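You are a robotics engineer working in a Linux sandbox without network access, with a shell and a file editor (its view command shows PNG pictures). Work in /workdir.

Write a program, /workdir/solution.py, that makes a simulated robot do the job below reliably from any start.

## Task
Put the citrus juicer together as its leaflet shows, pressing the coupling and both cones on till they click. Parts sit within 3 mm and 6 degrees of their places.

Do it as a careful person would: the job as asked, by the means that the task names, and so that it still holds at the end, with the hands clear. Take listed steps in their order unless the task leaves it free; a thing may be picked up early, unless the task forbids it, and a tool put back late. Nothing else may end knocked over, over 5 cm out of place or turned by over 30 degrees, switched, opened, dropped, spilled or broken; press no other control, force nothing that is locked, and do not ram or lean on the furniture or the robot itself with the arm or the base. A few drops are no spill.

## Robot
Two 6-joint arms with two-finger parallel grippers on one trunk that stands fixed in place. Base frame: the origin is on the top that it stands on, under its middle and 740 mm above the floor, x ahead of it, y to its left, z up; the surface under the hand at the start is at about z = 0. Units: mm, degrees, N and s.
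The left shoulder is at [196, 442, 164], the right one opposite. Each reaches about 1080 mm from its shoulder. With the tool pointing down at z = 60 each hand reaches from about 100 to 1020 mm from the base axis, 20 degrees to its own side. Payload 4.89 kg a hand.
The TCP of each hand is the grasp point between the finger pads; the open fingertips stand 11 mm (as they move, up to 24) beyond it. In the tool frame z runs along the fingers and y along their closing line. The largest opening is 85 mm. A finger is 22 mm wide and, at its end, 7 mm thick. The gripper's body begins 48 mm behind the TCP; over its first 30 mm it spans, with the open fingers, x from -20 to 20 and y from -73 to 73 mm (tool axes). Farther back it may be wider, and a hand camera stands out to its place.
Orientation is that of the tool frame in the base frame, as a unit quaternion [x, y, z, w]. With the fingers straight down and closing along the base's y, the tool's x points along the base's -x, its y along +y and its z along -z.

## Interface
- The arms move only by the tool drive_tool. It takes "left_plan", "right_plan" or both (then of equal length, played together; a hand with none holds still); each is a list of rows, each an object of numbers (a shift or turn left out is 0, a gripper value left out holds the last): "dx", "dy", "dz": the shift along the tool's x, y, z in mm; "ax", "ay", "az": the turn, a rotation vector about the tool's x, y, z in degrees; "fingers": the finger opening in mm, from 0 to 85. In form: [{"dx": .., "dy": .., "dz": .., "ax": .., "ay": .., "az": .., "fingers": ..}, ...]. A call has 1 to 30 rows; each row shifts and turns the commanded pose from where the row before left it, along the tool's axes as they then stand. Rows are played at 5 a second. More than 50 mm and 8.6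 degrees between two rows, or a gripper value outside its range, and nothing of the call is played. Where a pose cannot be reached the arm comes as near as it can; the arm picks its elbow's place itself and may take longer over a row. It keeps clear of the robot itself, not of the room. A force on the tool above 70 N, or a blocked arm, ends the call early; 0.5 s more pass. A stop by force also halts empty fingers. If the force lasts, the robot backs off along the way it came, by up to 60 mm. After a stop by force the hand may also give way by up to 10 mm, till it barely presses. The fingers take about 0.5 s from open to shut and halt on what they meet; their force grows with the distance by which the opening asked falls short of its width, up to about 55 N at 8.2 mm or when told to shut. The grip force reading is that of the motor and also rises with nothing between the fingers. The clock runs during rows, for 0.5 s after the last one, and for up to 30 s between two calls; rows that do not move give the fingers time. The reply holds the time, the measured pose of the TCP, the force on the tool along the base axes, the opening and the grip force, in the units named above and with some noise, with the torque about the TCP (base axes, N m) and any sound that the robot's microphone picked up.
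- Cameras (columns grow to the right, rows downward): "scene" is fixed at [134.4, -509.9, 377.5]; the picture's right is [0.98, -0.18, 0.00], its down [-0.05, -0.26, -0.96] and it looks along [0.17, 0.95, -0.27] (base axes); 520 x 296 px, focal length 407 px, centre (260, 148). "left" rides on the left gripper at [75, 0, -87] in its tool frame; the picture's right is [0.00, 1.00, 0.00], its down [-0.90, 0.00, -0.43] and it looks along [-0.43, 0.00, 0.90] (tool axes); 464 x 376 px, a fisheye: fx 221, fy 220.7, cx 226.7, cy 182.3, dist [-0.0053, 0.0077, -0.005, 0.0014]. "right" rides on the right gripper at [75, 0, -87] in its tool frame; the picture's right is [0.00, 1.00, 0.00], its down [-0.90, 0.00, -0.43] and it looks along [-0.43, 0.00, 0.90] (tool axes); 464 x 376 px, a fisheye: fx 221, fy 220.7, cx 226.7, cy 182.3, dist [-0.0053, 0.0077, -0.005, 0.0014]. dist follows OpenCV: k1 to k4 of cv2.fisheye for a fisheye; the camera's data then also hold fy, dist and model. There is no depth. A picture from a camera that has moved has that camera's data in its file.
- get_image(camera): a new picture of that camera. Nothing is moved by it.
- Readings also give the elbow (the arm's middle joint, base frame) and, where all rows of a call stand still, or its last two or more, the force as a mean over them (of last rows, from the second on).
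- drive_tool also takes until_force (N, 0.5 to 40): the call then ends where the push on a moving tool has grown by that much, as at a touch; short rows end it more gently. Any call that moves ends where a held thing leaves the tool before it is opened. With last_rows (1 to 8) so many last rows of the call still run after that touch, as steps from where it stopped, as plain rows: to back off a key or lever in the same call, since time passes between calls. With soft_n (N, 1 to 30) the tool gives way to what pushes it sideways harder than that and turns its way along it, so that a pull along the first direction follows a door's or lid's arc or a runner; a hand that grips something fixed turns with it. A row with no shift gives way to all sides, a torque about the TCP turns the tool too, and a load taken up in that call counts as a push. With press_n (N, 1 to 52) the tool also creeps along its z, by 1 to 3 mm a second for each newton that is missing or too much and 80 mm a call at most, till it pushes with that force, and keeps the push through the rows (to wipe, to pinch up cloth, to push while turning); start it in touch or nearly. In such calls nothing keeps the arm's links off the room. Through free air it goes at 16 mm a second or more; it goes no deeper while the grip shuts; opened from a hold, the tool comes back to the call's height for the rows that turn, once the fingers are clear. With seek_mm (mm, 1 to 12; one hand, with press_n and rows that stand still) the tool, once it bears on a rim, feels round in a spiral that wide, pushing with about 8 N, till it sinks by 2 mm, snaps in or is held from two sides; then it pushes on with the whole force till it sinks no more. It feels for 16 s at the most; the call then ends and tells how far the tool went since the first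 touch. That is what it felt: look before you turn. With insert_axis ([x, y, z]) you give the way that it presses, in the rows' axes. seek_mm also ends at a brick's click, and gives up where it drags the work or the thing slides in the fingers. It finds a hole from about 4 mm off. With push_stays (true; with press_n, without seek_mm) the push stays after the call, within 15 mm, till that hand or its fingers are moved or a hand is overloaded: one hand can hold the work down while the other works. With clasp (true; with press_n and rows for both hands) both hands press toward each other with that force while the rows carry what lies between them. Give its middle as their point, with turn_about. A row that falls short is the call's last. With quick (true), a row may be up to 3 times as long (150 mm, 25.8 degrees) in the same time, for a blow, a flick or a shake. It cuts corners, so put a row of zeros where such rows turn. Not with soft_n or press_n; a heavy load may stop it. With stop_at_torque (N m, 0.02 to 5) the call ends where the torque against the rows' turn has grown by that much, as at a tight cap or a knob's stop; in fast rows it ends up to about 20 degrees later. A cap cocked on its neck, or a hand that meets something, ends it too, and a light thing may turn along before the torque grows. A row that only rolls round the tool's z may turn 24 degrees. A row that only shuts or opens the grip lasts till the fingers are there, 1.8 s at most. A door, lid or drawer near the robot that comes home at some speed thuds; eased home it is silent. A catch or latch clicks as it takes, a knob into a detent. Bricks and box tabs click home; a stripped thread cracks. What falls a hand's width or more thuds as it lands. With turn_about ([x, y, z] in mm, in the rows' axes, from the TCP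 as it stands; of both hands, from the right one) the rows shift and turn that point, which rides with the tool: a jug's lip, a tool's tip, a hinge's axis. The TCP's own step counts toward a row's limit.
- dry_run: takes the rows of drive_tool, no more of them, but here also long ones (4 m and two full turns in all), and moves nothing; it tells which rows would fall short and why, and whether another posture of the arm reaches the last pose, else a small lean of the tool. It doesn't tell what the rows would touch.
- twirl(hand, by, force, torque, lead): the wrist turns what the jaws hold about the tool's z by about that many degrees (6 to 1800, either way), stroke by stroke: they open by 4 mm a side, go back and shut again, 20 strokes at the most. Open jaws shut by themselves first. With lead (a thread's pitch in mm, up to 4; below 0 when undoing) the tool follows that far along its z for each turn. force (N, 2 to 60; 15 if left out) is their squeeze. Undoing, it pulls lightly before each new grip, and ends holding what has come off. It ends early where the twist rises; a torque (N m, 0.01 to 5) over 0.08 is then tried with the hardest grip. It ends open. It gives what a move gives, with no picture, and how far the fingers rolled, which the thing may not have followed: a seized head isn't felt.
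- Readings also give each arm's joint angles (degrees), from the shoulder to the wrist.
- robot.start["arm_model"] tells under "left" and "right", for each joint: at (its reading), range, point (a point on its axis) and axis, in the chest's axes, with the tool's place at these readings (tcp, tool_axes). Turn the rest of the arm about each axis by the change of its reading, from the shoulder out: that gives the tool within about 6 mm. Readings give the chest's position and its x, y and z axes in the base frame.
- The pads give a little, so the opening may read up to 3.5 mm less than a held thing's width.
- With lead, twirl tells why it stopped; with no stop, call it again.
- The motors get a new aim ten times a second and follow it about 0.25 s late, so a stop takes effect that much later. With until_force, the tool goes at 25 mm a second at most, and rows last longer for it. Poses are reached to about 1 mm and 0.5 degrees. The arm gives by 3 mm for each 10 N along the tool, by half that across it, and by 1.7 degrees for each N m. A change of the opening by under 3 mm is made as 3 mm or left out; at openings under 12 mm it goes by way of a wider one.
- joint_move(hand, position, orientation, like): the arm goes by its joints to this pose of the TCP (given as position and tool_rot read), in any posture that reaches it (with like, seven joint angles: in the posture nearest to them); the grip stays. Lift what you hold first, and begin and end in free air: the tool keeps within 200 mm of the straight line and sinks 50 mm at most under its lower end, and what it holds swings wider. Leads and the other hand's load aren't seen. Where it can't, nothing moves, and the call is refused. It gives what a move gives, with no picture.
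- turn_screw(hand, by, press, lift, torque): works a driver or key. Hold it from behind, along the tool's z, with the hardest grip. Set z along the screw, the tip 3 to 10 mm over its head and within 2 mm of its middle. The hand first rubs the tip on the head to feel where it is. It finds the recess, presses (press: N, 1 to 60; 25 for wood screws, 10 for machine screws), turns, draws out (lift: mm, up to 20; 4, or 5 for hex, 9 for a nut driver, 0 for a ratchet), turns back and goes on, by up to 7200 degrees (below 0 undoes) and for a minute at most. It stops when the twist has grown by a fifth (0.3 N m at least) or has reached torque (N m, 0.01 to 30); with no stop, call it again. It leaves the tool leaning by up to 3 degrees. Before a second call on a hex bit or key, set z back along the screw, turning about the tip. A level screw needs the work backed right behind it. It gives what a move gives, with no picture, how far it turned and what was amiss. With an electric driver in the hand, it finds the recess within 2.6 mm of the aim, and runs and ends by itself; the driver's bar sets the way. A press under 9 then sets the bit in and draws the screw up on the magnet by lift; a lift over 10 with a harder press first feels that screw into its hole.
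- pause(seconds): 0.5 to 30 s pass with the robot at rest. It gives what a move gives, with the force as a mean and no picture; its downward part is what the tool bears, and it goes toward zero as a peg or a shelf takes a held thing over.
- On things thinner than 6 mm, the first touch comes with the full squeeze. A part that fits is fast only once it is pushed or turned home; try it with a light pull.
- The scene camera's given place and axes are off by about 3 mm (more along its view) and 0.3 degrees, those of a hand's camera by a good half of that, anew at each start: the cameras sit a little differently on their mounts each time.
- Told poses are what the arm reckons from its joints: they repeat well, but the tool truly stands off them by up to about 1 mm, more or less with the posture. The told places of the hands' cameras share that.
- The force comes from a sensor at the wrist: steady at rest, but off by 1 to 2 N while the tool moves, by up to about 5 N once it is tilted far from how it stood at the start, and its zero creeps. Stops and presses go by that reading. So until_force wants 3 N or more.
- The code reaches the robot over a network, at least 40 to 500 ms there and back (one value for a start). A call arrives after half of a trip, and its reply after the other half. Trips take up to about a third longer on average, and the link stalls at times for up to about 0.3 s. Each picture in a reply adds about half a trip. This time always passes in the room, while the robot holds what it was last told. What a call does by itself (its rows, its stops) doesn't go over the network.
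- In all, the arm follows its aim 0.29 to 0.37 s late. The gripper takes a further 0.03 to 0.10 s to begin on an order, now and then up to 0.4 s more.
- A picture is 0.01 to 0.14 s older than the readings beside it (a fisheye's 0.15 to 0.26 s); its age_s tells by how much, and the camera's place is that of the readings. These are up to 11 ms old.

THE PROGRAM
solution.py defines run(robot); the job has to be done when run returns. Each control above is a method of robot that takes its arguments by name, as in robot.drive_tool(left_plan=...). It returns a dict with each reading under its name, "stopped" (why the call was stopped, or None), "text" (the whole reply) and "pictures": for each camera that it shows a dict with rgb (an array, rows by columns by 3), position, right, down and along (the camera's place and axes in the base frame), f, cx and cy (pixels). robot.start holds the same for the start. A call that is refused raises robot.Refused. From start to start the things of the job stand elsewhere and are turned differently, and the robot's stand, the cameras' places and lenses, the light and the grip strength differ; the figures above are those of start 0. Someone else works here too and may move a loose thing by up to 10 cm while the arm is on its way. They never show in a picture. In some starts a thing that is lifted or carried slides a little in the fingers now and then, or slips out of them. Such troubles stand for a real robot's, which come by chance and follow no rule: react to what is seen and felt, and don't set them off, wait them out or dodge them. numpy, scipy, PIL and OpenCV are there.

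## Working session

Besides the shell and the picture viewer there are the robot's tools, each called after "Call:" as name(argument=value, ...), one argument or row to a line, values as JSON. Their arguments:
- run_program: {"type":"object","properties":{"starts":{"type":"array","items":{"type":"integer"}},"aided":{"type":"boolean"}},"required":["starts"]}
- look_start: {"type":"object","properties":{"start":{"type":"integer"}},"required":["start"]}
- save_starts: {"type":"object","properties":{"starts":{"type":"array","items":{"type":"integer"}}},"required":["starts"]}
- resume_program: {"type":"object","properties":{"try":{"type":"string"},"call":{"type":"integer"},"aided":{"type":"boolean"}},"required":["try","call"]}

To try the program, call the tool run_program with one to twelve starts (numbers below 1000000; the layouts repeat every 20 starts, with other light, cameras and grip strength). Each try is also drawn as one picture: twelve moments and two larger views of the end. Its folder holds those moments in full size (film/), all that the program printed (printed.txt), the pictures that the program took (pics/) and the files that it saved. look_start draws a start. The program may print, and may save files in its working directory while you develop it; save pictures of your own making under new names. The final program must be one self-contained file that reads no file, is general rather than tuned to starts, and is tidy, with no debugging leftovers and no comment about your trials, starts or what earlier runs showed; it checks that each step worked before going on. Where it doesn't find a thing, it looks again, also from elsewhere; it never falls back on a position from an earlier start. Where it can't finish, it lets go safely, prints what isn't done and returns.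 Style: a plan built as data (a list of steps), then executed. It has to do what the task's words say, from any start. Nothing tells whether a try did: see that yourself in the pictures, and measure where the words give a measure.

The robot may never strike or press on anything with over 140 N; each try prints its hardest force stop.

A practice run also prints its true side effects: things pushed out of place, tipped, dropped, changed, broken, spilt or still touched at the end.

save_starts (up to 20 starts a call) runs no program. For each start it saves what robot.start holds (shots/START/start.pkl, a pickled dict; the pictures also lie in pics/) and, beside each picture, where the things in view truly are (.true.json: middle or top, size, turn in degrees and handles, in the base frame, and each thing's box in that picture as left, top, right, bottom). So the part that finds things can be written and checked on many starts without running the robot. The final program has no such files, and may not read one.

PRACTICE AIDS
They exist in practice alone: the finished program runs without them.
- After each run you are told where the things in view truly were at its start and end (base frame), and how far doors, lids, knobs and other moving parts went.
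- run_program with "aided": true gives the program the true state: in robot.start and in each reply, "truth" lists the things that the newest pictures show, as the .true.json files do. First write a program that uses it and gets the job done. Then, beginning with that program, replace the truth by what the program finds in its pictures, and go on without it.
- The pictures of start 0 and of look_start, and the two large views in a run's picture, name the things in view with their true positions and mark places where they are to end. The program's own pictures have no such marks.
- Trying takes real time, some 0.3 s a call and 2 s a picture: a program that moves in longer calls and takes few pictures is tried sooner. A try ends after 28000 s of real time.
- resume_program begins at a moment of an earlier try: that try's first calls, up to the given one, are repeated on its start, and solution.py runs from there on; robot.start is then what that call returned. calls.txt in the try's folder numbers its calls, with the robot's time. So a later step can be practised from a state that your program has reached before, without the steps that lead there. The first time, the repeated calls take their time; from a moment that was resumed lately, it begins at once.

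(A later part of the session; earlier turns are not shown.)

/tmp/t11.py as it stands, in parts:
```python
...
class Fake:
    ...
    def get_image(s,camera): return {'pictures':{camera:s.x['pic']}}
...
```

Call:
run_program(
  starts=[2012,2013,2014,2015,2016,2017,2018,2019,2020,2021,2022,2023],
)

```text
start 2012: the program ran to its end; ended at 626 s after 487 calls; force stops 0; side effects: none; picture: runs/062_start2012/film.png
truly, at the start (base frame, mm): juicer motor base middle [344.0, 52.0, 37.0], turned -55.0 degrees; drive spindle middle [316.0, 193.0, 31.0], turned -106.0 degrees; juice pitcher middle [456.0, 275.0, 30.0], turned 0.0 degrees; pulp basket middle [561.0, -189.0, 13.0], turned -87.0 degrees; pulp control ring middle [267.0, -250.0, 12.0], turned 81.0 degrees; dust cover middle [264.0, 388.0, 32.0], turned -62.0 degrees; drive coupling middle [280.0, 268.0, 11.0], turned 10.0 degrees; lime cone middle [493.0, 41.0, 17.0], turned 92.0 degrees; lemon cone middle [224.0, 191.0, 23.0], turned -112.0 degrees; citrus juicer leaflet middle [644.0, 112.0, 133.0], turned -91.0 degrees; spindle holder middle [316.0, 193.0, 9.0], turned -106.0 degrees
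truly, at the end (base frame, mm): juicer motor base middle [343.0, 53.0, 37.0], turned -55.0 degrees; juice pitcher middle [349.0, 45.0, 92.0], turned -55.0 degrees; pulp basket middle [343.0, 53.0, 119.0], turned -86.0 degrees; pulp control ring middle [344.0, 53.0, 121.0], turned -54.0 degrees; dust cover middle [342.0, 53.0, 157.0], turned -62.0 degrees; lime cone middle [343.0, 53.0, 133.0], turned 92.0 degrees; lemon cone middle [343.0, 53.0, 142.0], turned -141.0 degrees; spindle holder middle [316.0, 193.0, 9.0], turned -106.0 degrees; citrus juicer leaflet middle [644.0, 112.0, 133.0], turned -91.0 degrees
Trying again: the drive coupling has moved.
The juicer is put together.

start 2013: the program ran to its end; ended at 793 s after 510 calls; force stops 0; side effects: none; picture: runs/062_start2013/film.png
truly, at the start (base frame, mm): juicer motor base middle [410.0, 100.0, 37.0], turned 78.0 degrees; drive spindle middle [263.0, 168.0, 31.0], turned -77.0 degrees; juice pitcher middle [409.0, 310.0, 30.0], turned 8.0 degrees; pulp basket middle [452.0, -113.0, 13.0], turned -87.0 degrees; pulp control ring middle [233.0, -225.0, 12.0], turned 55.0 degrees; dust cover middle [581.0, 425.0, 32.0], turned 174.0 degrees; drive coupling middle [298.0, -27.0, 11.0], turned 138.0 degrees; lime cone middle [227.0, -58.0, 17.0], turned 89.0 degrees; lemon cone middle [214.0, 58.0, 23.0], turned 63.0 degrees; citrus juicer leaflet middle [640.0, 100.0, 133.0], turned -90.0 degrees
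truly, at the end (base frame, mm): juicer motor base middle [410.0, 100.0, 37.0], turned 78.0 degrees; juice pitcher middle [412.0, 109.0, 92.0], turned 79.0 degrees; pulp basket middle [410.0, 100.0, 119.0], turned -87.0 degrees; pulp control ring middle [410.0, 101.0, 121.0], turned 79.0 degrees; dust cover middle [409.0, 101.0, 157.0], turned 174.0 degrees; lemon cone middle [410.0, 101.0, 142.0], turned 58.0 degrees; spindle holder middle [263.0, 168.0, 9.0], turned -77.0 degrees; citrus juicer leaflet middle [640.0, 100.0, 133.0], turned -90.0 degrees
Trying again: a part slipped out of the right hand.
The juicer is put together.

start 2014: the program ran to its end; ended at 522 s after 420 calls; force stops 0; side effects: none; picture: runs/062_start2014/film.png
truly, at the start (base frame, mm): juicer motor base middle [410.0, 485.0, 37.0], turned 53.0 degrees; drive spindle middle [277.0, 487.0, 31.0], turned -91.0 degrees; juice pitcher middle [408.0, 679.0, 30.0], turned 11.0 degrees; pulp basket middle [432.0, 277.0, 13.0], turned -176.0 degrees; pulp control ring middle [245.0, 201.0, 12.0], turned -53.0 degrees; dust cover middle [415.0, 837.0, 32.0], turned 77.0 degrees; drive coupling middle [412.0, 156.0, 11.0], turned -141.0 degrees; lime cone middle [259.0, 311.0, 17.0], turned 21.0 degrees; lemon cone middle [289.0, 827.0, 23.0], turned 133.0 degrees; glass vase middle [441.0, -155.0, 50.0], turned -90.0 degrees; brass thumb nut middle [326.0, -25.0, 8.0], turned -90.0 degrees; glass vase middle [361.0, -155.0, 50.0], turned -90.0 degrees; stand post middle [276.0, -97.0, 51.0], turned -90.0 degrees; brass thumb nut middle [271.0, -25.0, 8.0], turned -90.0 degrees; glass vase middle [494.0, -230.0, 50.0], turned -90.0 degrees; stand post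 middle [276.0, -153.0, 51.0], turned -90.0 degrees
truly, at the end (base frame, mm): juicer motor base middle [410.0, 485.0, 37.0], turned 53.0 degrees; juice pitcher middle [416.0, 492.0, 92.0], turned 53.0 degrees; pulp basket middle [410.0, 484.0, 119.0], turned -176.0 degrees; pulp control ring middle [409.0, 484.0, 121.0], turned 53.0 degrees; dust cover middle [410.0, 484.0, 157.0], turned 77.0 degrees; lemon cone middle [410.0, 485.0, 142.0], turned 133.0 degrees; citrus juicer leaflet middle [646.0, 494.0, 133.0], turned -92.0 degrees; spindle holder middle [277.0, 487.0, 9.0], turned -91.0 degrees
The juicer is put together.

start 2015: the program ran to its end; ended at 860 s after 529 calls; force stops 0; side effects: none; picture: runs/062_start2015/film.png
truly, at the start (base frame, mm): juicer motor base middle [354.0, 190.0, 37.0], turned -95.0 degrees; drive spindle middle [310.0, 314.0, 31.0], turned -92.0 degrees; juice pitcher middle [416.0, 432.0, 30.0], turned 96.0 degrees; pulp basket middle [383.0, -45.0, 13.0], turned 175.0 degrees; pulp control ring middle [145.0, 44.0, 12.0], turned 25.0 degrees; dust cover middle [223.0, 527.0, 32.0], turned -22.0 degrees; drive coupling middle [257.0, 187.0, 11.0], turned 63.0 degrees; lime cone middle [485.0, 84.0, 17.0], turned 73.0 degrees; lemon cone middle [480.0, 286.0, 23.0], turned -59.0 degrees; citrus juicer leaflet middle [643.0, 174.0, 133.0], turned -91.0 degrees; spindle holder middle [310.0, 314.0, 9.0], turned -92.0 degrees
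truly, at the end (base frame, mm): juicer motor base middle [403.0, 213.0, 37.0], turned -96.0 degrees; juice pitcher middle [402.0, 204.0, 92.0], turned -96.0 degrees; pulp basket middle [403.0, 213.0, 119.0], turned 174.0 degrees; pulp control ring middle [402.0, 212.0, 121.0], turned -97.0 degrees; dust cover middle [401.0, 212.0, 161.0], turned -25.0 degrees; lemon cone middle [402.0, 213.0, 142.0], turned -60.0 degrees; citrus juicer leaflet middle [643.0, 174.0, 133.0], turned -91.0 degrees; spindle holder middle [310.0, 314.0, 9.0], turned -92.0 degrees
The juicer is put together.

start 2016: the program ran to its end; ended at 610 s after 472 calls; force stops 0; side effects: none; picture: runs/062_start2016/film.png
truly, at the start (base frame, mm): juicer motor base middle [402.0, 395.0, 37.0], turned 64.0 degrees; drive spindle middle [259.0, 546.0, 31.0], turned -83.0 degrees; juice pitcher middle [435.0, 566.0, 30.0], turned -10.0 degrees; pulp basket middle [441.0, 194.0, 13.0], turned -89.0 degrees; pulp control ring middle [272.0, 116.0, 12.0], turned -82.0 degrees; dust cover middle [334.0, 759.0, 32.0], turned -105.0 degrees; drive coupling middle [259.0, 327.0, 11.0], turned -89.0 degrees; lime cone middle [152.0, 289.0, 17.0], turned -48.0 degrees; lemon cone middle [208.0, 414.0, 23.0], turned -17.0 degrees; spindle holder middle [259.0, 546.0, 9.0], turned -83.0 degrees; brass thumb nut middle [326.0, -125.0, 8.0], turned -90.0 degrees; brass thumb nut middle [271.0, -125.0, 8.0], turned -90.0 degrees; glass vase middle [441.0, -255.0, 50.0], turned -90.0 degrees; stand post middle [276.0, -197.0, 51.0], turned -90.0 degrees; glass vase middle [361.0, -255.0, 50.0], turned -90.0 degrees; citrus juicer leaflet middle [642.0, 390.0, 133.0],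 turned -90.0 degrees
truly, at the end (base frame, mm): juicer motor base middle [402.0, 395.0, 37.0], turned 64.0 degrees; juice pitcher middle [406.0, 404.0, 92.0], turned 64.0 degrees; pulp basket middle [402.0, 395.0, 119.0], turned -88.0 degrees; pulp control ring middle [401.0, 396.0, 121.0], turned 63.0 degrees; dust cover middle [401.0, 394.0, 157.0], turned -105.0 degrees; lemon cone middle [402.0, 396.0, 142.0], turned -123.0 degrees; citrus juicer leaflet middle [642.0, 390.0, 133.0], turned -90.0 degrees; spindle holder middle [259.0, 546.0, 9.0], turned -83.0 degrees
The juicer is put together.

start 2017: the program ran to its end; ended at 620 s after 494 calls; force stops 0; side effects: none; picture: runs/062_start2017/film.png
truly, at the start (base frame, mm): juicer motor base middle [408.0, 391.0, 37.0], turned 45.0 degrees; drive spindle middle [274.0, 549.0, 31.0], turned -87.0 degrees; juice pitcher middle [438.0, 620.0, 30.0], turned 5.0 degrees; pulp basket middle [449.0, 212.0, 13.0], turned -75.0 degrees; pulp control ring middle [265.0, 116.0, 12.0], turned -163.0 degrees; dust cover middle [136.0, 600.0, 32.0], turned 14.0 degrees; drive coupling middle [174.0, 366.0, 11.0], turned -150.0 degrees; lime cone middle [198.0, 243.0, 17.0], turned -19.0 degrees; lemon cone middle [276.0, 366.0, 23.0], turned 88.0 degrees; spindle holder middle [274.0, 549.0, 9.0], turned -87.0 degrees; brass thumb nut middle [326.0, -125.0, 8.0], turned -90.0 degrees; brass thumb nut middle [271.0, -125.0, 8.0], turned -90.0 degrees; glass vase middle [441.0, -255.0, 50.0], turned -90.0 degrees; stand post middle [276.0, -197.0, 51.0], turned -90.0 degrees; glass vase middle [361.0, -255.0, 50.0], turned -90.0 degrees; stand post middle [276.0, -253.0,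 51.0], turned -90.0 degrees
truly, at the end (base frame, mm): juicer motor base middle [407.0, 391.0, 37.0], turned 45.0 degrees; juice pitcher middle [414.0, 398.0, 92.0], turned 46.0 degrees; pulp basket middle [408.0, 391.0, 119.0], turned -75.0 degrees; pulp control ring middle [408.0, 391.0, 121.0], turned 45.0 degrees; dust cover middle [407.0, 391.0, 157.0], turned 13.0 degrees; drive coupling middle [407.0, 391.0, 77.0], turned -30.0 degrees; lemon cone middle [407.0, 391.0, 142.0], turned 148.0 degrees; citrus juicer leaflet middle [640.0, 400.0, 133.0], turned -90.0 degrees; spindle holder middle [274.0, 549.0, 9.0], turned -87.0 degrees
The juicer is put together.

start 2018: the program ran to its end; ended at 651 s after 547 calls; force stops 0; side effects: none; picture: runs/062_start2018/film.png
truly, at the start (base frame, mm): juicer motor base middle [162.0, 151.0, 37.0], turned -25.0 degrees; drive spindle middle [332.0, 275.0, 31.0], turned -115.0 degrees; juice pitcher middle [406.0, 153.0, 30.0], turned -5.0 degrees; pulp basket middle [438.0, -63.0, 13.0], turned -167.0 degrees; pulp control ring middle [284.0, -114.0, 12.0], turned -114.0 degrees; dust cover middle [481.0, 385.0, 32.0], turned 178.0 degrees; drive coupling middle [162.0, 3.0, 11.0], turned -3.0 degrees; lime cone middle [263.0, 10.0, 17.0], turned -82.0 degrees; lemon cone middle [206.0, 299.0, 23.0], turned -174.0 degrees; spindle holder middle [332.0, 275.0, 9.0], turned -115.0 degrees; citrus juicer leaflet middle [635.0, 74.0, 133.0], turned -88.0 degrees
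truly, at the end (base frame, mm): juicer motor base middle [188.0, 206.0, 37.0], turned -26.0 degrees; drive spindle middle [188.0, 206.0, 103.0], turned -123.0 degrees; juice pitcher middle [196.0, 203.0, 92.0], turned -26.0 degrees; pulp basket middle [188.0, 207.0, 119.0], turned -166.0 degrees; pulp control ring middle [188.0, 207.0, 121.0], turned -25.0 degrees; dust cover middle [189.0, 209.0, 157.0], turned 124.0 degrees; drive coupling middle [188.0, 206.0, 77.0], turned 177.0 degrees; lime cone middle [188.0, 207.0, 133.0], turned -82.0 degrees; lemon cone middle [188.0, 207.0, 142.0], turned -123.0 degrees; spindle holder middle [332.0, 275.0, 9.0], turned -115.0 degrees; citrus juicer leaflet middle [635.0, 74.0, 133.0], turned -88.0 degrees
Trying again: the right arm didn't get through.
Trying again: the dust cover didn't go in.
The juicer is put together.

start 2019: the program ran to its end; ended at 584 s after 453 calls; force stops 0; side effects: none; picture: runs/062_start2019/film.png
truly, at the start (base frame, mm): juicer motor base middle [333.0, 503.0, 37.0], turned -85.0 degrees; drive spindle middle [143.0, 577.0, 31.0], turned -72.0 degrees; juice pitcher middle [356.0, 668.0, 30.0], turned -179.0 degrees; pulp basket middle [267.0, 267.0, 13.0], turned -101.0 degrees; pulp control ring middle [255.0, 106.0, 12.0], turned -120.0 degrees; dust cover middle [335.0, 863.0, 32.0], turned 103.0 degrees; drive coupling middle [463.0, 540.0, 11.0], turned 136.0 degrees; lime cone middle [228.0, 447.0, 17.0], turned 80.0 degrees; lemon cone middle [192.0, 721.0, 23.0], turned -6.0 degrees; brass thumb nut middle [276.0, -25.0, 8.0], turned -90.0 degrees; glass vase middle [391.0, -155.0, 50.0], turned -90.0 degrees; spindle holder middle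 [143.0, 577.0, 9.0], turned -72.0 degrees; stand post middle [226.0, -97.0, 51.0], turned -90.0 degrees; glass vase middle [311.0, -155.0, 50.0], turned -90.0 degrees; brass thumb nut middle [221.0, -25.0, 8.0], turned -90.0 degrees; stand post middle [226.0, -153.0, 51.0], turned -90.0 degrees
truly, at the end (base frame, mm): juicer motor base middle [333.0, 503.0, 37.0], turned -85.0 degrees; juice pitcher middle [334.0, 492.0, 92.0], turned -85.0 degrees; pulp basket middle [333.0, 502.0, 119.0], turned -100.0 degrees; pulp control ring middle [332.0, 501.0, 121.0], turned -84.0 degrees; dust cover middle [332.0, 501.0, 157.0], turned 103.0 degrees; lemon cone middle [333.0, 503.0, 142.0], turned -51.0 degrees; citrus juicer leaflet middle [598.0, 434.0, 133.0], turned -91.0 degrees; spindle holder middle [143.0, 577.0, 9.0], turned -72.0 degrees
The juicer is put together.

start 2020: the program ran to its end; ended at 884 s after 514 calls; force stops 0; side effects: none; picture: runs/062_start2020/film.png
truly, at the start (base frame, mm): juicer motor base middle [350.0, 291.0, 37.0], turned 0.0 degrees; drive spindle middle [209.0, 456.0, 31.0], turned -65.0 degrees; juice pitcher middle [445.0, 516.0, 30.0], turned 0.0 degrees; pulp basket middle [421.0, 120.0, 13.0], turned -41.0 degrees; pulp control ring middle [188.0, 322.0, 12.0], turned 35.0 degrees; dust cover middle [334.0, 731.0, 32.0], turned -39.0 degrees; drive coupling middle [384.0, 396.0, 11.0], turned -76.0 degrees; lime cone middle [289.0, 69.0, 17.0], turned -173.0 degrees; lemon cone middle [286.0, 534.0, 23.0], turned -175.0 degrees; brass thumb nut middle [326.0, -175.0, 8.0], turned -90.0 degrees; spindle holder middle [209.0, 456.0, 9.0], turned -65.0 degrees; brass thumb nut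 middle [271.0, -175.0, 8.0], turned -90.0 degrees; stand post middle [276.0, -247.0, 51.0], turned -90.0 degrees; glass vase middle [361.0, -305.0, 50.0], turned -90.0 degrees; glass vase middle [441.0, -305.0, 50.0], turned -90.0 degrees; stand post middle [276.0, -303.0, 51.0], turned -90.0 degrees
truly, at the end (base frame, mm): juicer motor base middle [440.0, 295.0, 37.0], turned 1.0 degrees; juice pitcher middle [450.0, 295.0, 92.0], turned 2.0 degrees; pulp basket middle [441.0, 296.0, 119.0], turned -40.0 degrees; pulp control ring middle [441.0, 296.0, 121.0], turned 1.0 degrees; dust cover middle [441.0, 295.0, 157.0], turned -39.0 degrees; lemon cone middle [440.0, 295.0, 142.0], turned -176.0 degrees; citrus juicer leaflet middle [643.0, 362.0, 133.0], turned -90.0 degrees; spindle holder middle [209.0, 456.0, 9.0], turned -65.0 degrees
Trying again: the left arm didn't get through.
The juicer is put together.

start 2021: the program ran to its end; ended at 733 s after 454 calls; force stops 0; side effects: none; picture: runs/062_start2021/film.png
truly, at the start (base frame, mm): juicer motor base middle [408.0, 129.0, 37.0], turned 104.0 degrees; drive spindle middle [244.0, 199.0, 31.0], turned -72.0 degrees; juice pitcher middle [443.0, 290.0, 30.0], turned 1.0 degrees; pulp basket middle [413.0, -54.0, 13.0], turned 8.0 degrees; pulp control ring middle [209.0, -155.0, 12.0], turned 42.0 degrees; dust cover middle [402.0, 461.0, 32.0], turned 153.0 degrees; drive coupling middle [166.0, 206.0, 11.0], turned -88.0 degrees; lime cone middle [289.0, 21.0, 17.0], turned -62.0 degrees; lemon cone middle [253.0, 400.0, 23.0], turned -73.0 degrees; citrus juicer leaflet middle [640.0, 100.0, 133.0], turned -90.0 degrees; spindle holder middle [244.0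, 199.0, 9.0], turned -72.0 degrees
truly, at the end (base frame, mm): juicer motor base middle [408.0, 129.0, 37.0], turned 104.0 degrees; drive spindle middle [408.0, 130.0, 103.0], turned -74.0 degrees; juice pitcher middle [406.0, 138.0, 92.0], turned 105.0 degrees; pulp basket middle [409.0, 129.0, 119.0], turned 8.0 degrees; pulp control ring middle [408.0, 129.0, 121.0], turned 104.0 degrees; dust cover middle [407.0, 129.0, 157.0], turned 153.0 degrees; drive coupling middle [408.0, 129.0, 77.0], turned 106.0 degrees; lime cone middle [408.0, 130.0, 133.0], turned -62.0 degrees; lemon cone middle [408.0, 130.0, 142.0], turned -75.0 degrees; spindle holder middle [244.0, 199.0, 9.0], turned -72.0 degrees; citrus juicer leaflet middle [640.0, 100.0, 133.0], turned -90.0 degrees
Trying again: the juice pitcher has moved.
The juicer is put together.

start 2022: the program ran to its end; ended at 659 s after 462 calls; force stops 0; side effects: none; picture: runs/062_start2022/film.png
truly, at the start (base frame, mm): juicer motor base middle [395.0, 46.0, 37.0], turned -57.0 degrees; drive spindle middle [241.0, 240.0, 31.0], turned -100.0 degrees; juice pitcher middle [434.0, 260.0, 30.0], turned 26.0 degrees; pulp basket middle [455.0, -156.0, 13.0], turned -85.0 degrees; pulp control ring middle [282.0, -314.0, 12.0], turned -114.0 degrees; dust cover middle [248.0, 412.0, 32.0], turned 83.0 degrees; drive coupling middle [137.0, -71.0, 11.0], turned -155.0 degrees; lime cone middle [141.0, 34.0, 17.0], turned -126.0 degrees; lemon cone middle [264.0, 124.0, 23.0], turned 92.0 degrees; citrus juicer leaflet middle [640.0, 100.0, 133.0], turned -90.0 degrees; spindle holder middle [241.0, 240.0, 9.0], turned -100.0 degrees; brass thumb nut middle [326.0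, -425.0, 8.0], turned -90.0 degrees
truly, at the end (base frame, mm): juicer motor base middle [395.0, 46.0, 37.0], turned -57.0 degrees; juice pitcher middle [401.0, 37.0, 92.0], turned -57.0 degrees; pulp basket middle [395.0, 45.0, 119.0], turned -85.0 degrees; pulp control ring middle [395.0, 44.0, 121.0], turned -56.0 degrees; dust cover middle [394.0, 46.0, 157.0], turned 83.0 degrees; lemon cone middle [395.0, 46.0, 142.0], turned 92.0 degrees; citrus juicer leaflet middle [640.0, 100.0, 133.0], turned -90.0 degrees; spindle holder middle [241.0, 240.0, 9.0], turned -100.0 degrees
The juicer is put together.

start 2023: the program ran to its end; ended at 724 s after 521 calls; force stops 0; side effects: none; picture: runs/062_start2023/film.png
truly, at the start (base frame, mm): juicer motor base middle [215.0, 355.0, 37.0], turned 177.0 degrees; drive spindle middle [198.0, 486.0, 31.0], turned -117.0 degrees; juice pitcher middle [429.0, 668.0, 30.0], turned -79.0 degrees; pulp basket middle [211.0, 176.0, 13.0], turned -133.0 degrees; pulp control ring middle [381.0, 51.0, 12.0], turned -102.0 degrees; dust cover middle [176.0, 638.0, 32.0], turned 98.0 degrees; drive coupling middle [343.0, 304.0, 11.0], turned 33.0 degrees; lime cone middle [476.0, 489.0, 17.0], turned 37.0 degrees; lemon cone middle [361.0, 457.0, 23.0], turned 101.0 degrees; brass thumb nut middle [326.0, -125.0, 8.0], turned -90.0 degrees; brass thumb nut middle [271.0, -125.0, 8.0], turned -90.0 degrees; glass vase middle [441.0, -255.0, 50.0], turned -90.0 degrees; stand post middle [276.0, -197.0, 51.0], turned -90.0 degrees; spindle holder middle [198.0, 486.0, 9.0], turned -117.0 degrees; glass vase middle [361.0, -255.0, 50.0], turned -90.0 degrees; citrus juicer leaflet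 middle [650.0, 377.0, 133.0], turned -90.0 degrees
truly, at the end (base frame, mm): juicer motor base middle [215.0, 355.0, 37.0], turned 177.0 degrees; juice pitcher middle [206.0, 356.0, 92.0], turned 178.0 degrees; pulp basket middle [215.0, 356.0, 119.0], turned -72.0 degrees; pulp control ring middle [216.0, 356.0, 121.0], turned 179.0 degrees; dust cover middle [215.0, 356.0, 157.0], turned 98.0 degrees; lemon cone middle [215.0, 355.0, 142.0], turned -171.0 degrees; spindle holder middle [198.0, 486.0, 9.0], turned -117.0 degrees; citrus juicer leaflet middle [650.0, 377.0, 133.0], turned -90.0 degrees
Trying again: a part slipped out of the right hand.
The juicer is put together.
```

```bash
cd /workdir && ls runs/062_start2015 runs/062_start2015/film; ls runs/062_start2015/pics | tail -12; tail -52 runs/062_start2015/calls.txt | cut -c1-230
```

```text
runs/062_start2015:
calls.txt
film
film.png
pics
printed.txt
solution.py

runs/062_start2015/film:
00_0s.png
01_37s.png
02_67s.png
03_111s.png
04_164s.png
05_205s.png
06_286s.png
07_355s.png
08_489s.png
09_681s.png
10_758s.png
11_860s.png
530_left.json
530_left.png
533_left.json
533_left.png
544_left.json
544_left.png
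571_left.json
571_left.png
575_left.json
575_left.png
579_left.json
579_left.png
478 779.0 s drive_tool
479 780.3 s pause
480 780.7 s get_image
481 783.6 s drive_tool
482 785.0 s pause
483 785.4 s get_image
484 786.9 s drive_tool
485 789.7 s drive_tool
486 791.5 s drive_tool
487 793.3 s drive_tool
488 795.1 s drive_tool
489 795.8 s dry_run
490 802.8 s drive_tool
491 808.4 s drive_tool
492 809.8 s pause
493 810.1 s get_image
494 810.8 s dry_run
495 812.4 s drive_tool
496 814.0 s drive_tool
497 815.5 s pause
498 816.6 s drive_tool
499 819.8 s drive_tool
500 821.7 s drive_tool
501 822.9 s drive_tool
502 824.1 s drive_tool
503 825.3 s drive_tool
504 826.6 s drive_tool
505 828.0 s drive_tool
506 829.4 s drive_tool
507 830.6 s drive_tool
508 832.5 s drive_tool
509 834.9 s drive_tool
510 836.5 s drive_tool
511 837.7 s drive_tool
512 838.9 s drive_tool
513 840.1 s drive_tool
514 841.9 s drive_tool
515 843.7 s drive_tool
516 844.2 s dry_run
517 846.7 s drive_tool
518 848.1 s pause
519 848.5 s get_image
520 849.2 s dry_run
521 851.4 s drive_tool
522 852.7 s pause
523 853.1 s get_image
524 853.9 s dry_run
525 855.7 s drive_tool
526 857.1 s pause
527 857.5 s get_image
528 858.1 s dry_run
529 859.7 s drive_tool
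```

View /workdir/runs/062_start2015/film.png

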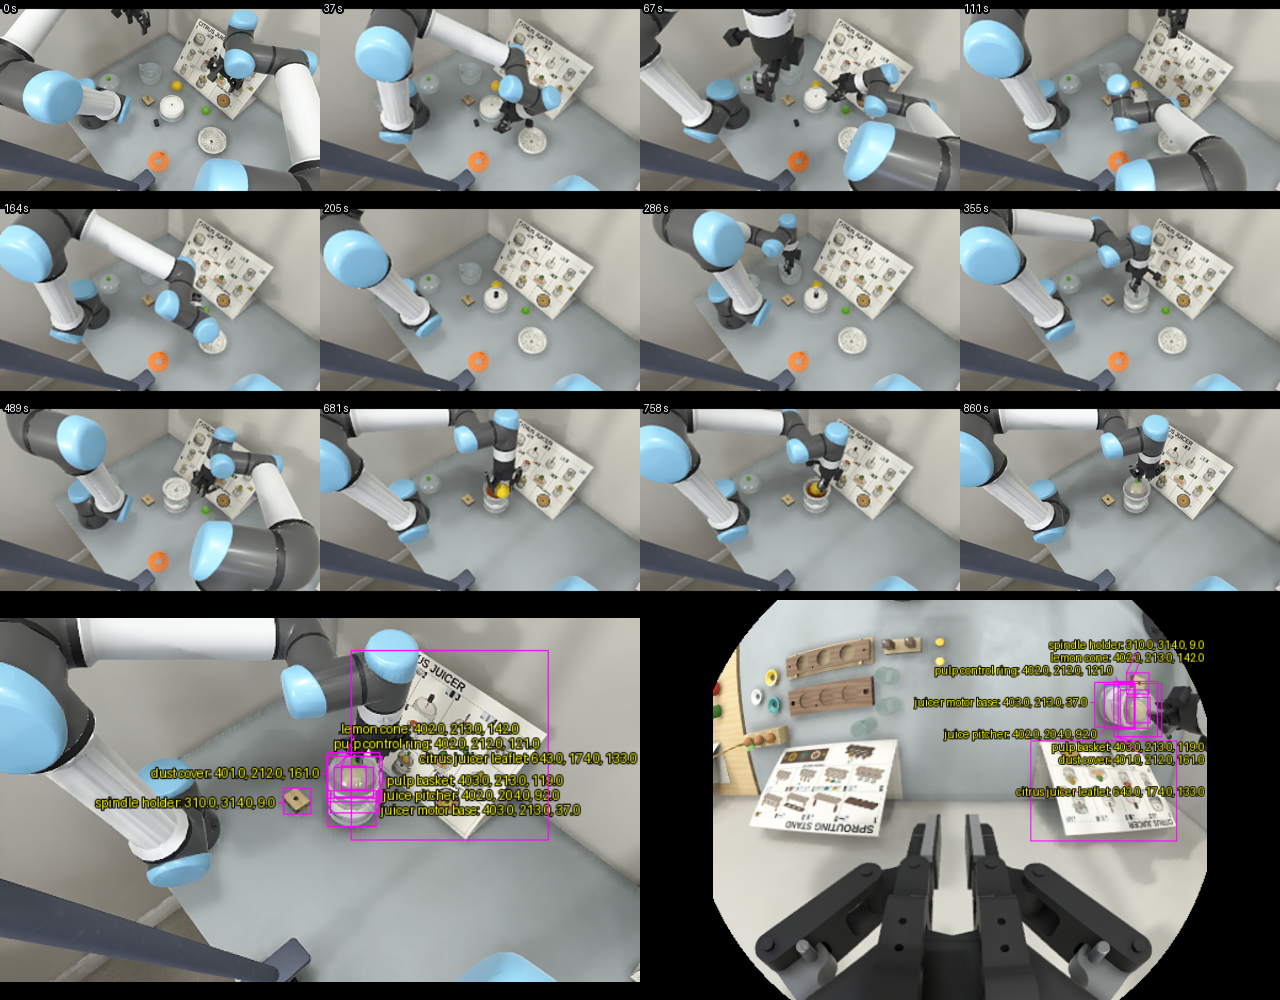

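```bash
cd /workdir && cat dev/parts.py; cat dev/res.py
```

```text
# ---- The parts and the ways to grasp them ----------------------------------------------------------------------------

@dataclass(frozen=True)
class Part:
    name: str
    posts: tuple            # (offset along its x, radius, height) of the cylinders that enclose it
    seat: float = 0.0       # height of its foot in the finished juicer
    entry: float = 0.0      # height of its foot where it first meets the parts below
    entered: float = 0.0    # how far short of its seat it is at the most, once it has found its way in
    width: float = 0.0      # across the place where it is gripped
    grip_at: float = 0.0    # height of the fingers' lowest corner on it
    leans: tuple = (0,)     # how far the tool may lean on it
    bears: float = 9.0      # the push that it takes without shifting in the fingers
    click_at: tuple = ()    # finger opening and height at which it is pressed home
    lies: tuple = ()        # its tilt and the height of its middle when it has fallen over
    rights: tuple = ()      # tilts from which it rocks back onto its foot

    @property
    def radius(self):
        return max(abs(offset) + radius for offset, radius, _ in self.posts)

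    @property
    def height(self):
        return max(height for *_, height in self.posts)

    @property
    def size(self):
        return max(self.radius, self.height / 2)


BASE = Part("motor base", ((0, 58, 68), (0, 4, 74)))
HOLDER = Part("spindle holder", ((-10, 29, 18), (10, 29, 18)))
COUPLING = Part("drive coupling", ((0, 11, 30),), seat=62, entry=74, entered=10, width=22, grip_at=8,
                leans=(0, 15, 30, 45), bears=45, click_at=(8, 30), lies=(90, 11))
SPINDLE = Part("drive spindle", ((0, 6.5, 54),), seat=76, entry=92, entered=9, width=13, grip_at=22,
               leans=(0, 10, 20, 30, 40, 50), lies=(90, 6.5))
PITCHER = Part("juice pitcher", ((0, 58, 60), (76, 14, 56), (-62, 9, 60)), seat=62, entry=92, entered=20, width=30,
               grip_at=22, leans=(0, 8, 16, 24))
BASKET = Part("pulp basket", ((0, 63, 26),), seat=106, entry=116, entered=6.5, width=22, grip_at=2.8,
              leans=(0, 6, 12, 18), lies=(180, 13), rights=(84,))
RING = Part("pulp control ring", ((0, 45, 3), (38, 10, 23)), seat=109, entry=114, entered=3.2, width=6, grip_at=15,
            leans=(0, 10, 20, 30, 40), bears=3.5, lies=(166, 3), rights=(82,))
LIME = Part("lime cone", ((0, 22, 18), (0, 15, 34)), seat=116, entry=130, entered=10, width=36, grip_at=3,
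            leans=(0, 10, 20, 30, 38, 45), bears=20, click_at=(12, 31), lies=(115, 15), rights=(30, 42))
LEMON = Part("lemon cone", ((0, 28, 26), (0, 20, 46)), seat=119, entry=135, entered=11, width=56, grip_at=3,
             leans=(0, 10, 20, 30, 38, 45), bears=20, click_at=(16, 42), lies=(122, 20), rights=(25, 38))
COVER = Part("dust cover", ((0, 58, 32), (0, 45, 48), (0, 11, 64)), seat=124, entry=132, entered=5, width=21,
             grip_at=52, leans=(0, 10, 20, 30, 40))

ORDER = (BASE, COUPLING, SPINDLE, PITCHER, BASKET, RING, LIME, LEMON, COVER)
BULKY = ORDER[ORDER.index(PITCHER):]
# The part whose turn a part takes on in the juicer, and the turn after which it sits the same.
KEYS = {SPINDLE: (COUPLING, 60), PITCHER: (BASE, 360), RING: (PITCHER, 360)}
# What the fingers can meet on top of the juicer: inner radius, outer radius and height of each part's rings.
RELIEF = {BASE: ((-9, 50, 62), (50, 58, 68), (-9, 4, 74)), COUPLING: ((-9, 11, 92),), SPINDLE: ((-9, 5, 130),),
          PITCHER: ((54, 59, 122), (-9, 15, 102)), BASKET: ((-9, 55, 109), (55, 63, 132)), RING: ((-9, 45, 112),),
          LIME: ((-9, 20, 128), (-9, 10, 150)), LEMON: ((-9, 27, 140), (-9, 16, 165))}
# The handle and the tab: how far out and how deep down the fingers straddle them, and their width.
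LEVERS = {PITCHER: (80, 42, 8), RING: (40, 17, 20)}
FINGER_HALF = 11.0
HOLDER_FLOOR = 4.0


def standing(x, y, yaw=0.0, height=0.0):
    return np.array([x, y, height], float), rz(yaw)


def lying(part, x, y, yaw):
    """A part that has fallen over, with its middle at x, y and its top facing yaw."""
    tilt, height = part.lies
    axes = rz(yaw) @ ry(tilt) @ rz(180)
    return np.array([x, y, height]) - part.height / 2 * axes[:, 2], axes


def tilted(part, x, y, yaw, tilt):
    """A part on the edge of its foot, from where it comes to stand at x, y."""
    edge = np.array([part.posts[0][1], 0.0, 0.0])
    return compose(standing(x, y, yaw), (edge - ry(tilt) @ edge, ry(tilt) @ rz(180)))


def end_for_end(part):
    return part.height * UP, np.diag([1.0, -1.0, -1.0])


def is_lying(pose):
    return -0.985 < pose[1][2, 2] < 0.7


def is_toppled(part, pose):
    return bool(part.rights) and pose[1][2, 2] < (-0.5 if part is BASKET else 0.7)


def yaw_of(pose):
    return heading_of(pose[1][:, 2 if is_lying(pose) else 0])


def middle_of(part, pose):
    return pose[0] + part.height / 2 * pose[1][:, 2]


def is_seated(part, pose):
    return abs(pose[0][2] - part.seat) < 0.01


def is_perched(part, pose):
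    """Whether the part rests on or against something that isn't its seat."""
    return middle_of(part, pose)[2] > (55 if part.radius < 50 else part.height / 2 + 2) and not is_seated(part, pose)


def way_in(part, pose):
    """The side from which the fingers come at the part."""
    return pose[1][:, 2] * (-1 if is_toppled(part, pose) else 1) if part is BASKET else UP


def untwisted(pose):
    """The pose of a round part with its y level."""
    axis = pose[1][:, 2]
    return pose[0], rz(heading_of(axis)) @ ry(math.degrees(math.acos(np.clip(axis[2], -1, 1)))) @ rz(180)


def posts_of(part, pose):
    slant = math.hypot(*pose[1][2, :2])
    if part.lies and is_lying(pose):
        top = max(pose[0][2] + part.radius * slant, middle_of(part, pose)[2] + part.lies[1])
        return [(*(pose[0] + share * part.height * pose[1][:, 2])[:2], part.radius + 3, top)
                for share in (0.2, 0.5, 0.8)]
    foot = middle_of(part, pose)[2] - part.height / 2
    return [(*(pose[0] + pose[1] @ [offset, 0, height / 2])[:2], radius + slant * height / 2,
             foot + height + slant * (abs(offset) + radius))
            for offset, radius, height in part.posts]


def balls_of(part):
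    balls = []
    for offset, radius, height in part.posts:
        size = min(radius, max(height / 2, 14))
        for level in np.linspace(min(size, height / 2), max(height - size, height / 2), 1 + (height > 2.2 * size)):
            centres = circle(radius - size, level, 10 if radius > size else 1) + [offset, 0, 0]
            balls += [(*centre, 1.15 * size) for centre in centres]
    return np.array(balls)


def tool_on(point, azimuth, lean, gap):
    """The tool pose whose finger ends straddle the upright through point and come down to its height."""
    axes = rz(azimuth) @ ry(lean) @ DOWN
    inset = FINGER_HALF * max(0.0, 1 - abs(lean) / 45)
    on_pad = [-np.sign(lean) * (FINGER_HALF - inset), 0, tip_reach(gap)]
    return point + UP * inset * math.sin(math.radians(abs(lean))) - axes @ on_pad, axes


class Grasps(NamedTuple):
    tools: tuple            # tool poses in the part's frame
    prices: np.ndarray
    width: float
    seats: bool             # whether the part can be fitted or stood up in this grasp, or only be moved
    play: float = 14.0

    @property
    def opening(self):
        return self.width + self.play

    def only(self, index):
        return self._replace(tools=pick_out(self.tools, index), prices=self.prices[index])


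def upright_grasps(point, azimuths, leans, width, seats, aside=0.0):
    """Grasps from above at the point, or so far to either side of it along the fingers' closing line."""
    choices = list(itertools.product(sorted({*leans, *np.negative(leans)}), azimuths, {aside, -aside}))
    tools = [tool_on(point + side * rz(azimuth)[:, 1], azimuth, lean, width) for lean, azimuth, side in choices]
    prices = [12 * abs(lean) / max(leans) + (lean < 0) for lean, *_ in choices]
    return Grasps(stacked(tools), np.array(prices), width, seats)


def from_below(part, grasps):
    return grasps._replace(tools=compose(end_for_end(part), grasps.tools))


def side_grasps(part, height, tilts, seats):
    """Grasps round a lying part; tilted toward its top, they let the hand stand it up."""
    tools, width = [], 2 * part.radius
    for tilt in tilts:
        angle = math.radians(tilt)
        depth = min((part.radius - 1 - FINGER_HALF * abs(math.sin(angle))) / math.cos(angle), 8)
        for flip in (0, 180):
            axes = ry(90 - tilt) @ DOWN @ rz(flip)
            tools.append((height * UP - axes[:, 2] * (tip_reach(width) - depth), axes))
    return Grasps(stacked(tools), np.abs(np.repeat(tilts, 2) - tilts[0]) / 3, width, seats)


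def grasps_of(part, pose):
    if is_toppled(part, pose) and part is RING:
        return [from_below(part, upright_grasps((x, 0, part.height - 6), (0, 180), leans, 35, seats, 27))
                for x, leans, seats in ((-4, (62, 66, 70), True), (0, (25, 35, 45), False))]
    if is_toppled(part, pose) and part is BASKET:
        by_hole = upright_grasps((0, 0, part.height - 5), range(0, 360, 30), (48, 52, 56), 43, True, 29.5)
        return [from_below(part, by_hole._replace(play=9))]
    if is_toppled(part, pose):
        return [side_grasps(part, 7, (10, 20, 0, 30, -10, -25, -35, -45, -55), True)]
    if part in (COUPLING, SPINDLE) and is_lying(pose):
        ends = upright_grasps((0, 0, 2), (90, 270), (0, 10, 20, 30, 40, 48), part.height, False)
        height = 16 if part is COUPLING else 26
        return [side_grasps(part, height, (45, 38, 52, 31, 59), True),
                side_grasps(part, height, (0, 15, -15, 30, -30, 45, -45), False),
                ends._replace(tools=compose(inverse(lying(part, 0, 0, 0)), ends.tools), prices=ends.prices + 5)]
    if part is RING:
        return [upright_grasps((38, 0, 15), (90, 270), part.leans, part.width, True),
                upright_grasps((38, 0, 7), (90, 270), part.leans, part.width, False),
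                upright_grasps((38, 0, 7), (0, 180), part.leans, 20, False)]
    azimuths = range(15, 360, 30) if part is SPINDLE else range(0, 360, 15)
    around = upright_grasps((0, 0, part.grip_at), azimuths, part.leans, part.width, True)
    if part is BASKET and is_perched(part, pose):
        by_rim = upright_grasps((0, 0, 19), range(0, 360, 15), (0, 15, 30, 45, 55), 4.5, False, 61)
        by_hub = upright_grasps((0, 0, part.grip_at), azimuths, (0, 6), part.width, True)
        return [by_rim, by_hub] if pose[1][2, 2] > 0.85 else [by_rim]
    if pose[1][2, 2] < 0:
        return [from_below(part, around._replace(seats=False))]
    return [around]

def resumed(robot,run,start,index,body):
    """dev: rebuilds the job's notes as they were at look number index of an earlier try"""
    import re,glob
    d='/workdir/runs/%03d_start%d/'%(run,start); S=pickle.load(open(d+'shots.pkl','rb')); x=S[index]
    first=pickle.load(open('/workdir/shots/%d/start.pkl'%start,'rb'))
    for k in ('arm_model','chest position'): robot.start.setdefault(k,first[k])
    m=re.search(r'wall ([\d.]+) leaflet \((?:np.float64\()?([\d.]+)\)?, (?:np.float64\()?([\d.]+)',open(d+'log.txt').read())
    def go(job):
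        N={p.name:p for p in TN}; job.T=dict(x['truth'])
        job.room.wall=float(m[1]); job.room.leaflet=(float(m[2]),float(m[3])); job.room.right_end=job.room.wall-960
        job.fitted=[N[n] for n in x['fitted']]
        for n,q in x['where'].items(): job.note(N[n],q)
        for y in S[:index+1]:
            h=y['hand']; job.mounts[h]=y['mount']
            job.latest[h]=y['pic'],(np.array(y['state'][h+'_position']),Rotation.from_quat(y['state'][h+'_tool_rot']).as_matrix())
        job.oriented|={BASE,*job.fitted}
        try: body(job)
        finally: job.stand_clear()
    devrun(robot,go)
```

```bash
cd /workdir && cat > /tmp/a.py <<'E'
import cv2,numpy as np
ims=[cv2.resize(cv2.imread(f'/workdir/runs/062_start2015/pics/{n}_left.png')[40:290,90:370],None,fx=1.7,fy=1.7,interpolation=cv2.INTER_CUBIC) for n in (571,575,579)]
cv2.imwrite('/workdir/v/a.png',np.hstack(ims))
E
python3 /tmp/a.py; cat > solution.py <<'E'
def run(robot):
    import numpy as np
    r=robot.get_image(camera='left')
    for t in r['truth']:
        if t['name'] in ('dust cover','pulp basket','juice pitcher','juicer motor base'): print(t)
    print(robot.start['left_position'],robot.start['left_tool_rot'],robot.start['left_force'],robot.start['left_wrist_torque'],robot.start['left_finger_gap'])
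E
```

```text
(no output)
```

View /workdir/v/a.png

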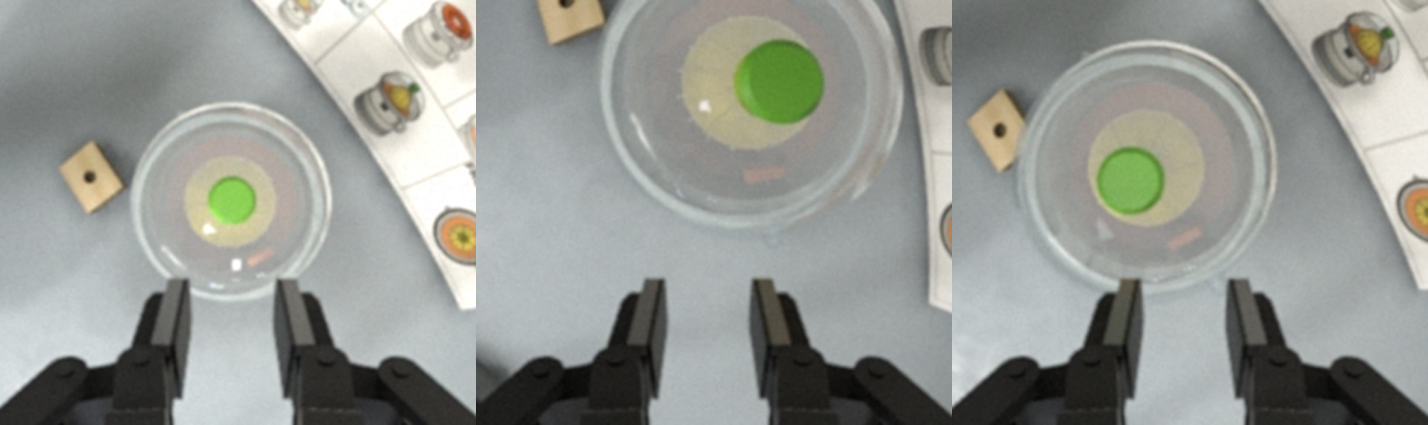

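Call:
resume_program(
  try="062_start2015",
  call=497,
  aided=true,
)

```text
start 2015: the program ran to its end; ended at 816 s after 1 calls; force stops 0; side effects: juicer cover is still touched; picture: runs/063_start2015/film.png
truly, at the start (base frame, mm): juicer motor base middle [354.0, 190.0, 37.0], turned -95.0 degrees; drive spindle middle [310.0, 314.0, 31.0], turned -92.0 degrees; juice pitcher middle [416.0, 432.0, 30.0], turned 96.0 degrees; pulp basket middle [383.0, -45.0, 13.0], turned 175.0 degrees; pulp control ring middle [145.0, 44.0, 12.0], turned 25.0 degrees; dust cover middle [223.0, 527.0, 32.0], turned -22.0 degrees; drive coupling middle [257.0, 187.0, 11.0], turned 63.0 degrees; lime cone middle [485.0, 84.0, 17.0], turned 73.0 degrees; lemon cone middle [480.0, 286.0, 23.0], turned -59.0 degrees; citrus juicer leaflet middle [643.0, 174.0, 133.0], turned -91.0 degrees; spindle holder middle [310.0, 314.0, 9.0], turned -92.0 degrees
truly, at the end (base frame, mm): juicer motor base middle [403.0, 213.0, 37.0], turned -96.0 degrees; juice pitcher middle [402.0, 204.0, 92.0], turned -96.0 degrees; pulp basket middle [403.0, 213.0, 119.0], turned 174.0 degrees; pulp control ring middle [403.0, 212.0, 121.0], turned -96.0 degrees; dust cover middle [401.0, 213.0, 211.0], turned -24.0 degrees; lemon cone middle [403.0, 213.0, 142.0], turned -60.0 degrees; spindle holder middle [310.0, 314.0, 9.0], turned -92.0 degrees; citrus juicer leaflet middle [643.0, 174.0, 133.0], turned -91.0 degrees
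{'name': 'juicer motor base', 'centre': [403.0, 213.0, 37.0], 'size': [116.0, 116.0, 74.0], 'yaw': -96.0, 'tilt': 0, 'foot_top_z': [0.0, 74.0]}
{'name': 'juice pitcher', 'centre': [402.0, 204.0, 92.0], 'size': [159.0, 116.0, 60.0], 'yaw': -96.0, 'tilt': 0, 'foot_top_z': [62.0, 122.0]}
{'name': 'pulp basket', 'centre': [403.0, 213.0, 119.0], 'size': [125.0, 125.0, 26.0], 'yaw': 174.0, 'tilt': 0, 'foot_top_z': [106.0, 132.0]}
{'name': 'dust cover', 'centre': [401.0, 213.0, 211.0], 'size': [116.0, 116.0, 64.0], 'yaw': -24.0, 'tilt': 2, 'foot_top_z': [175.0, 246.0]}
[404.6, 214.0, 256.7] [0.962, 0.259, -0.087, 0.021] [0.4, 0.8, 0.0] [-0.1, 0.05, 0.02] 21.7
```

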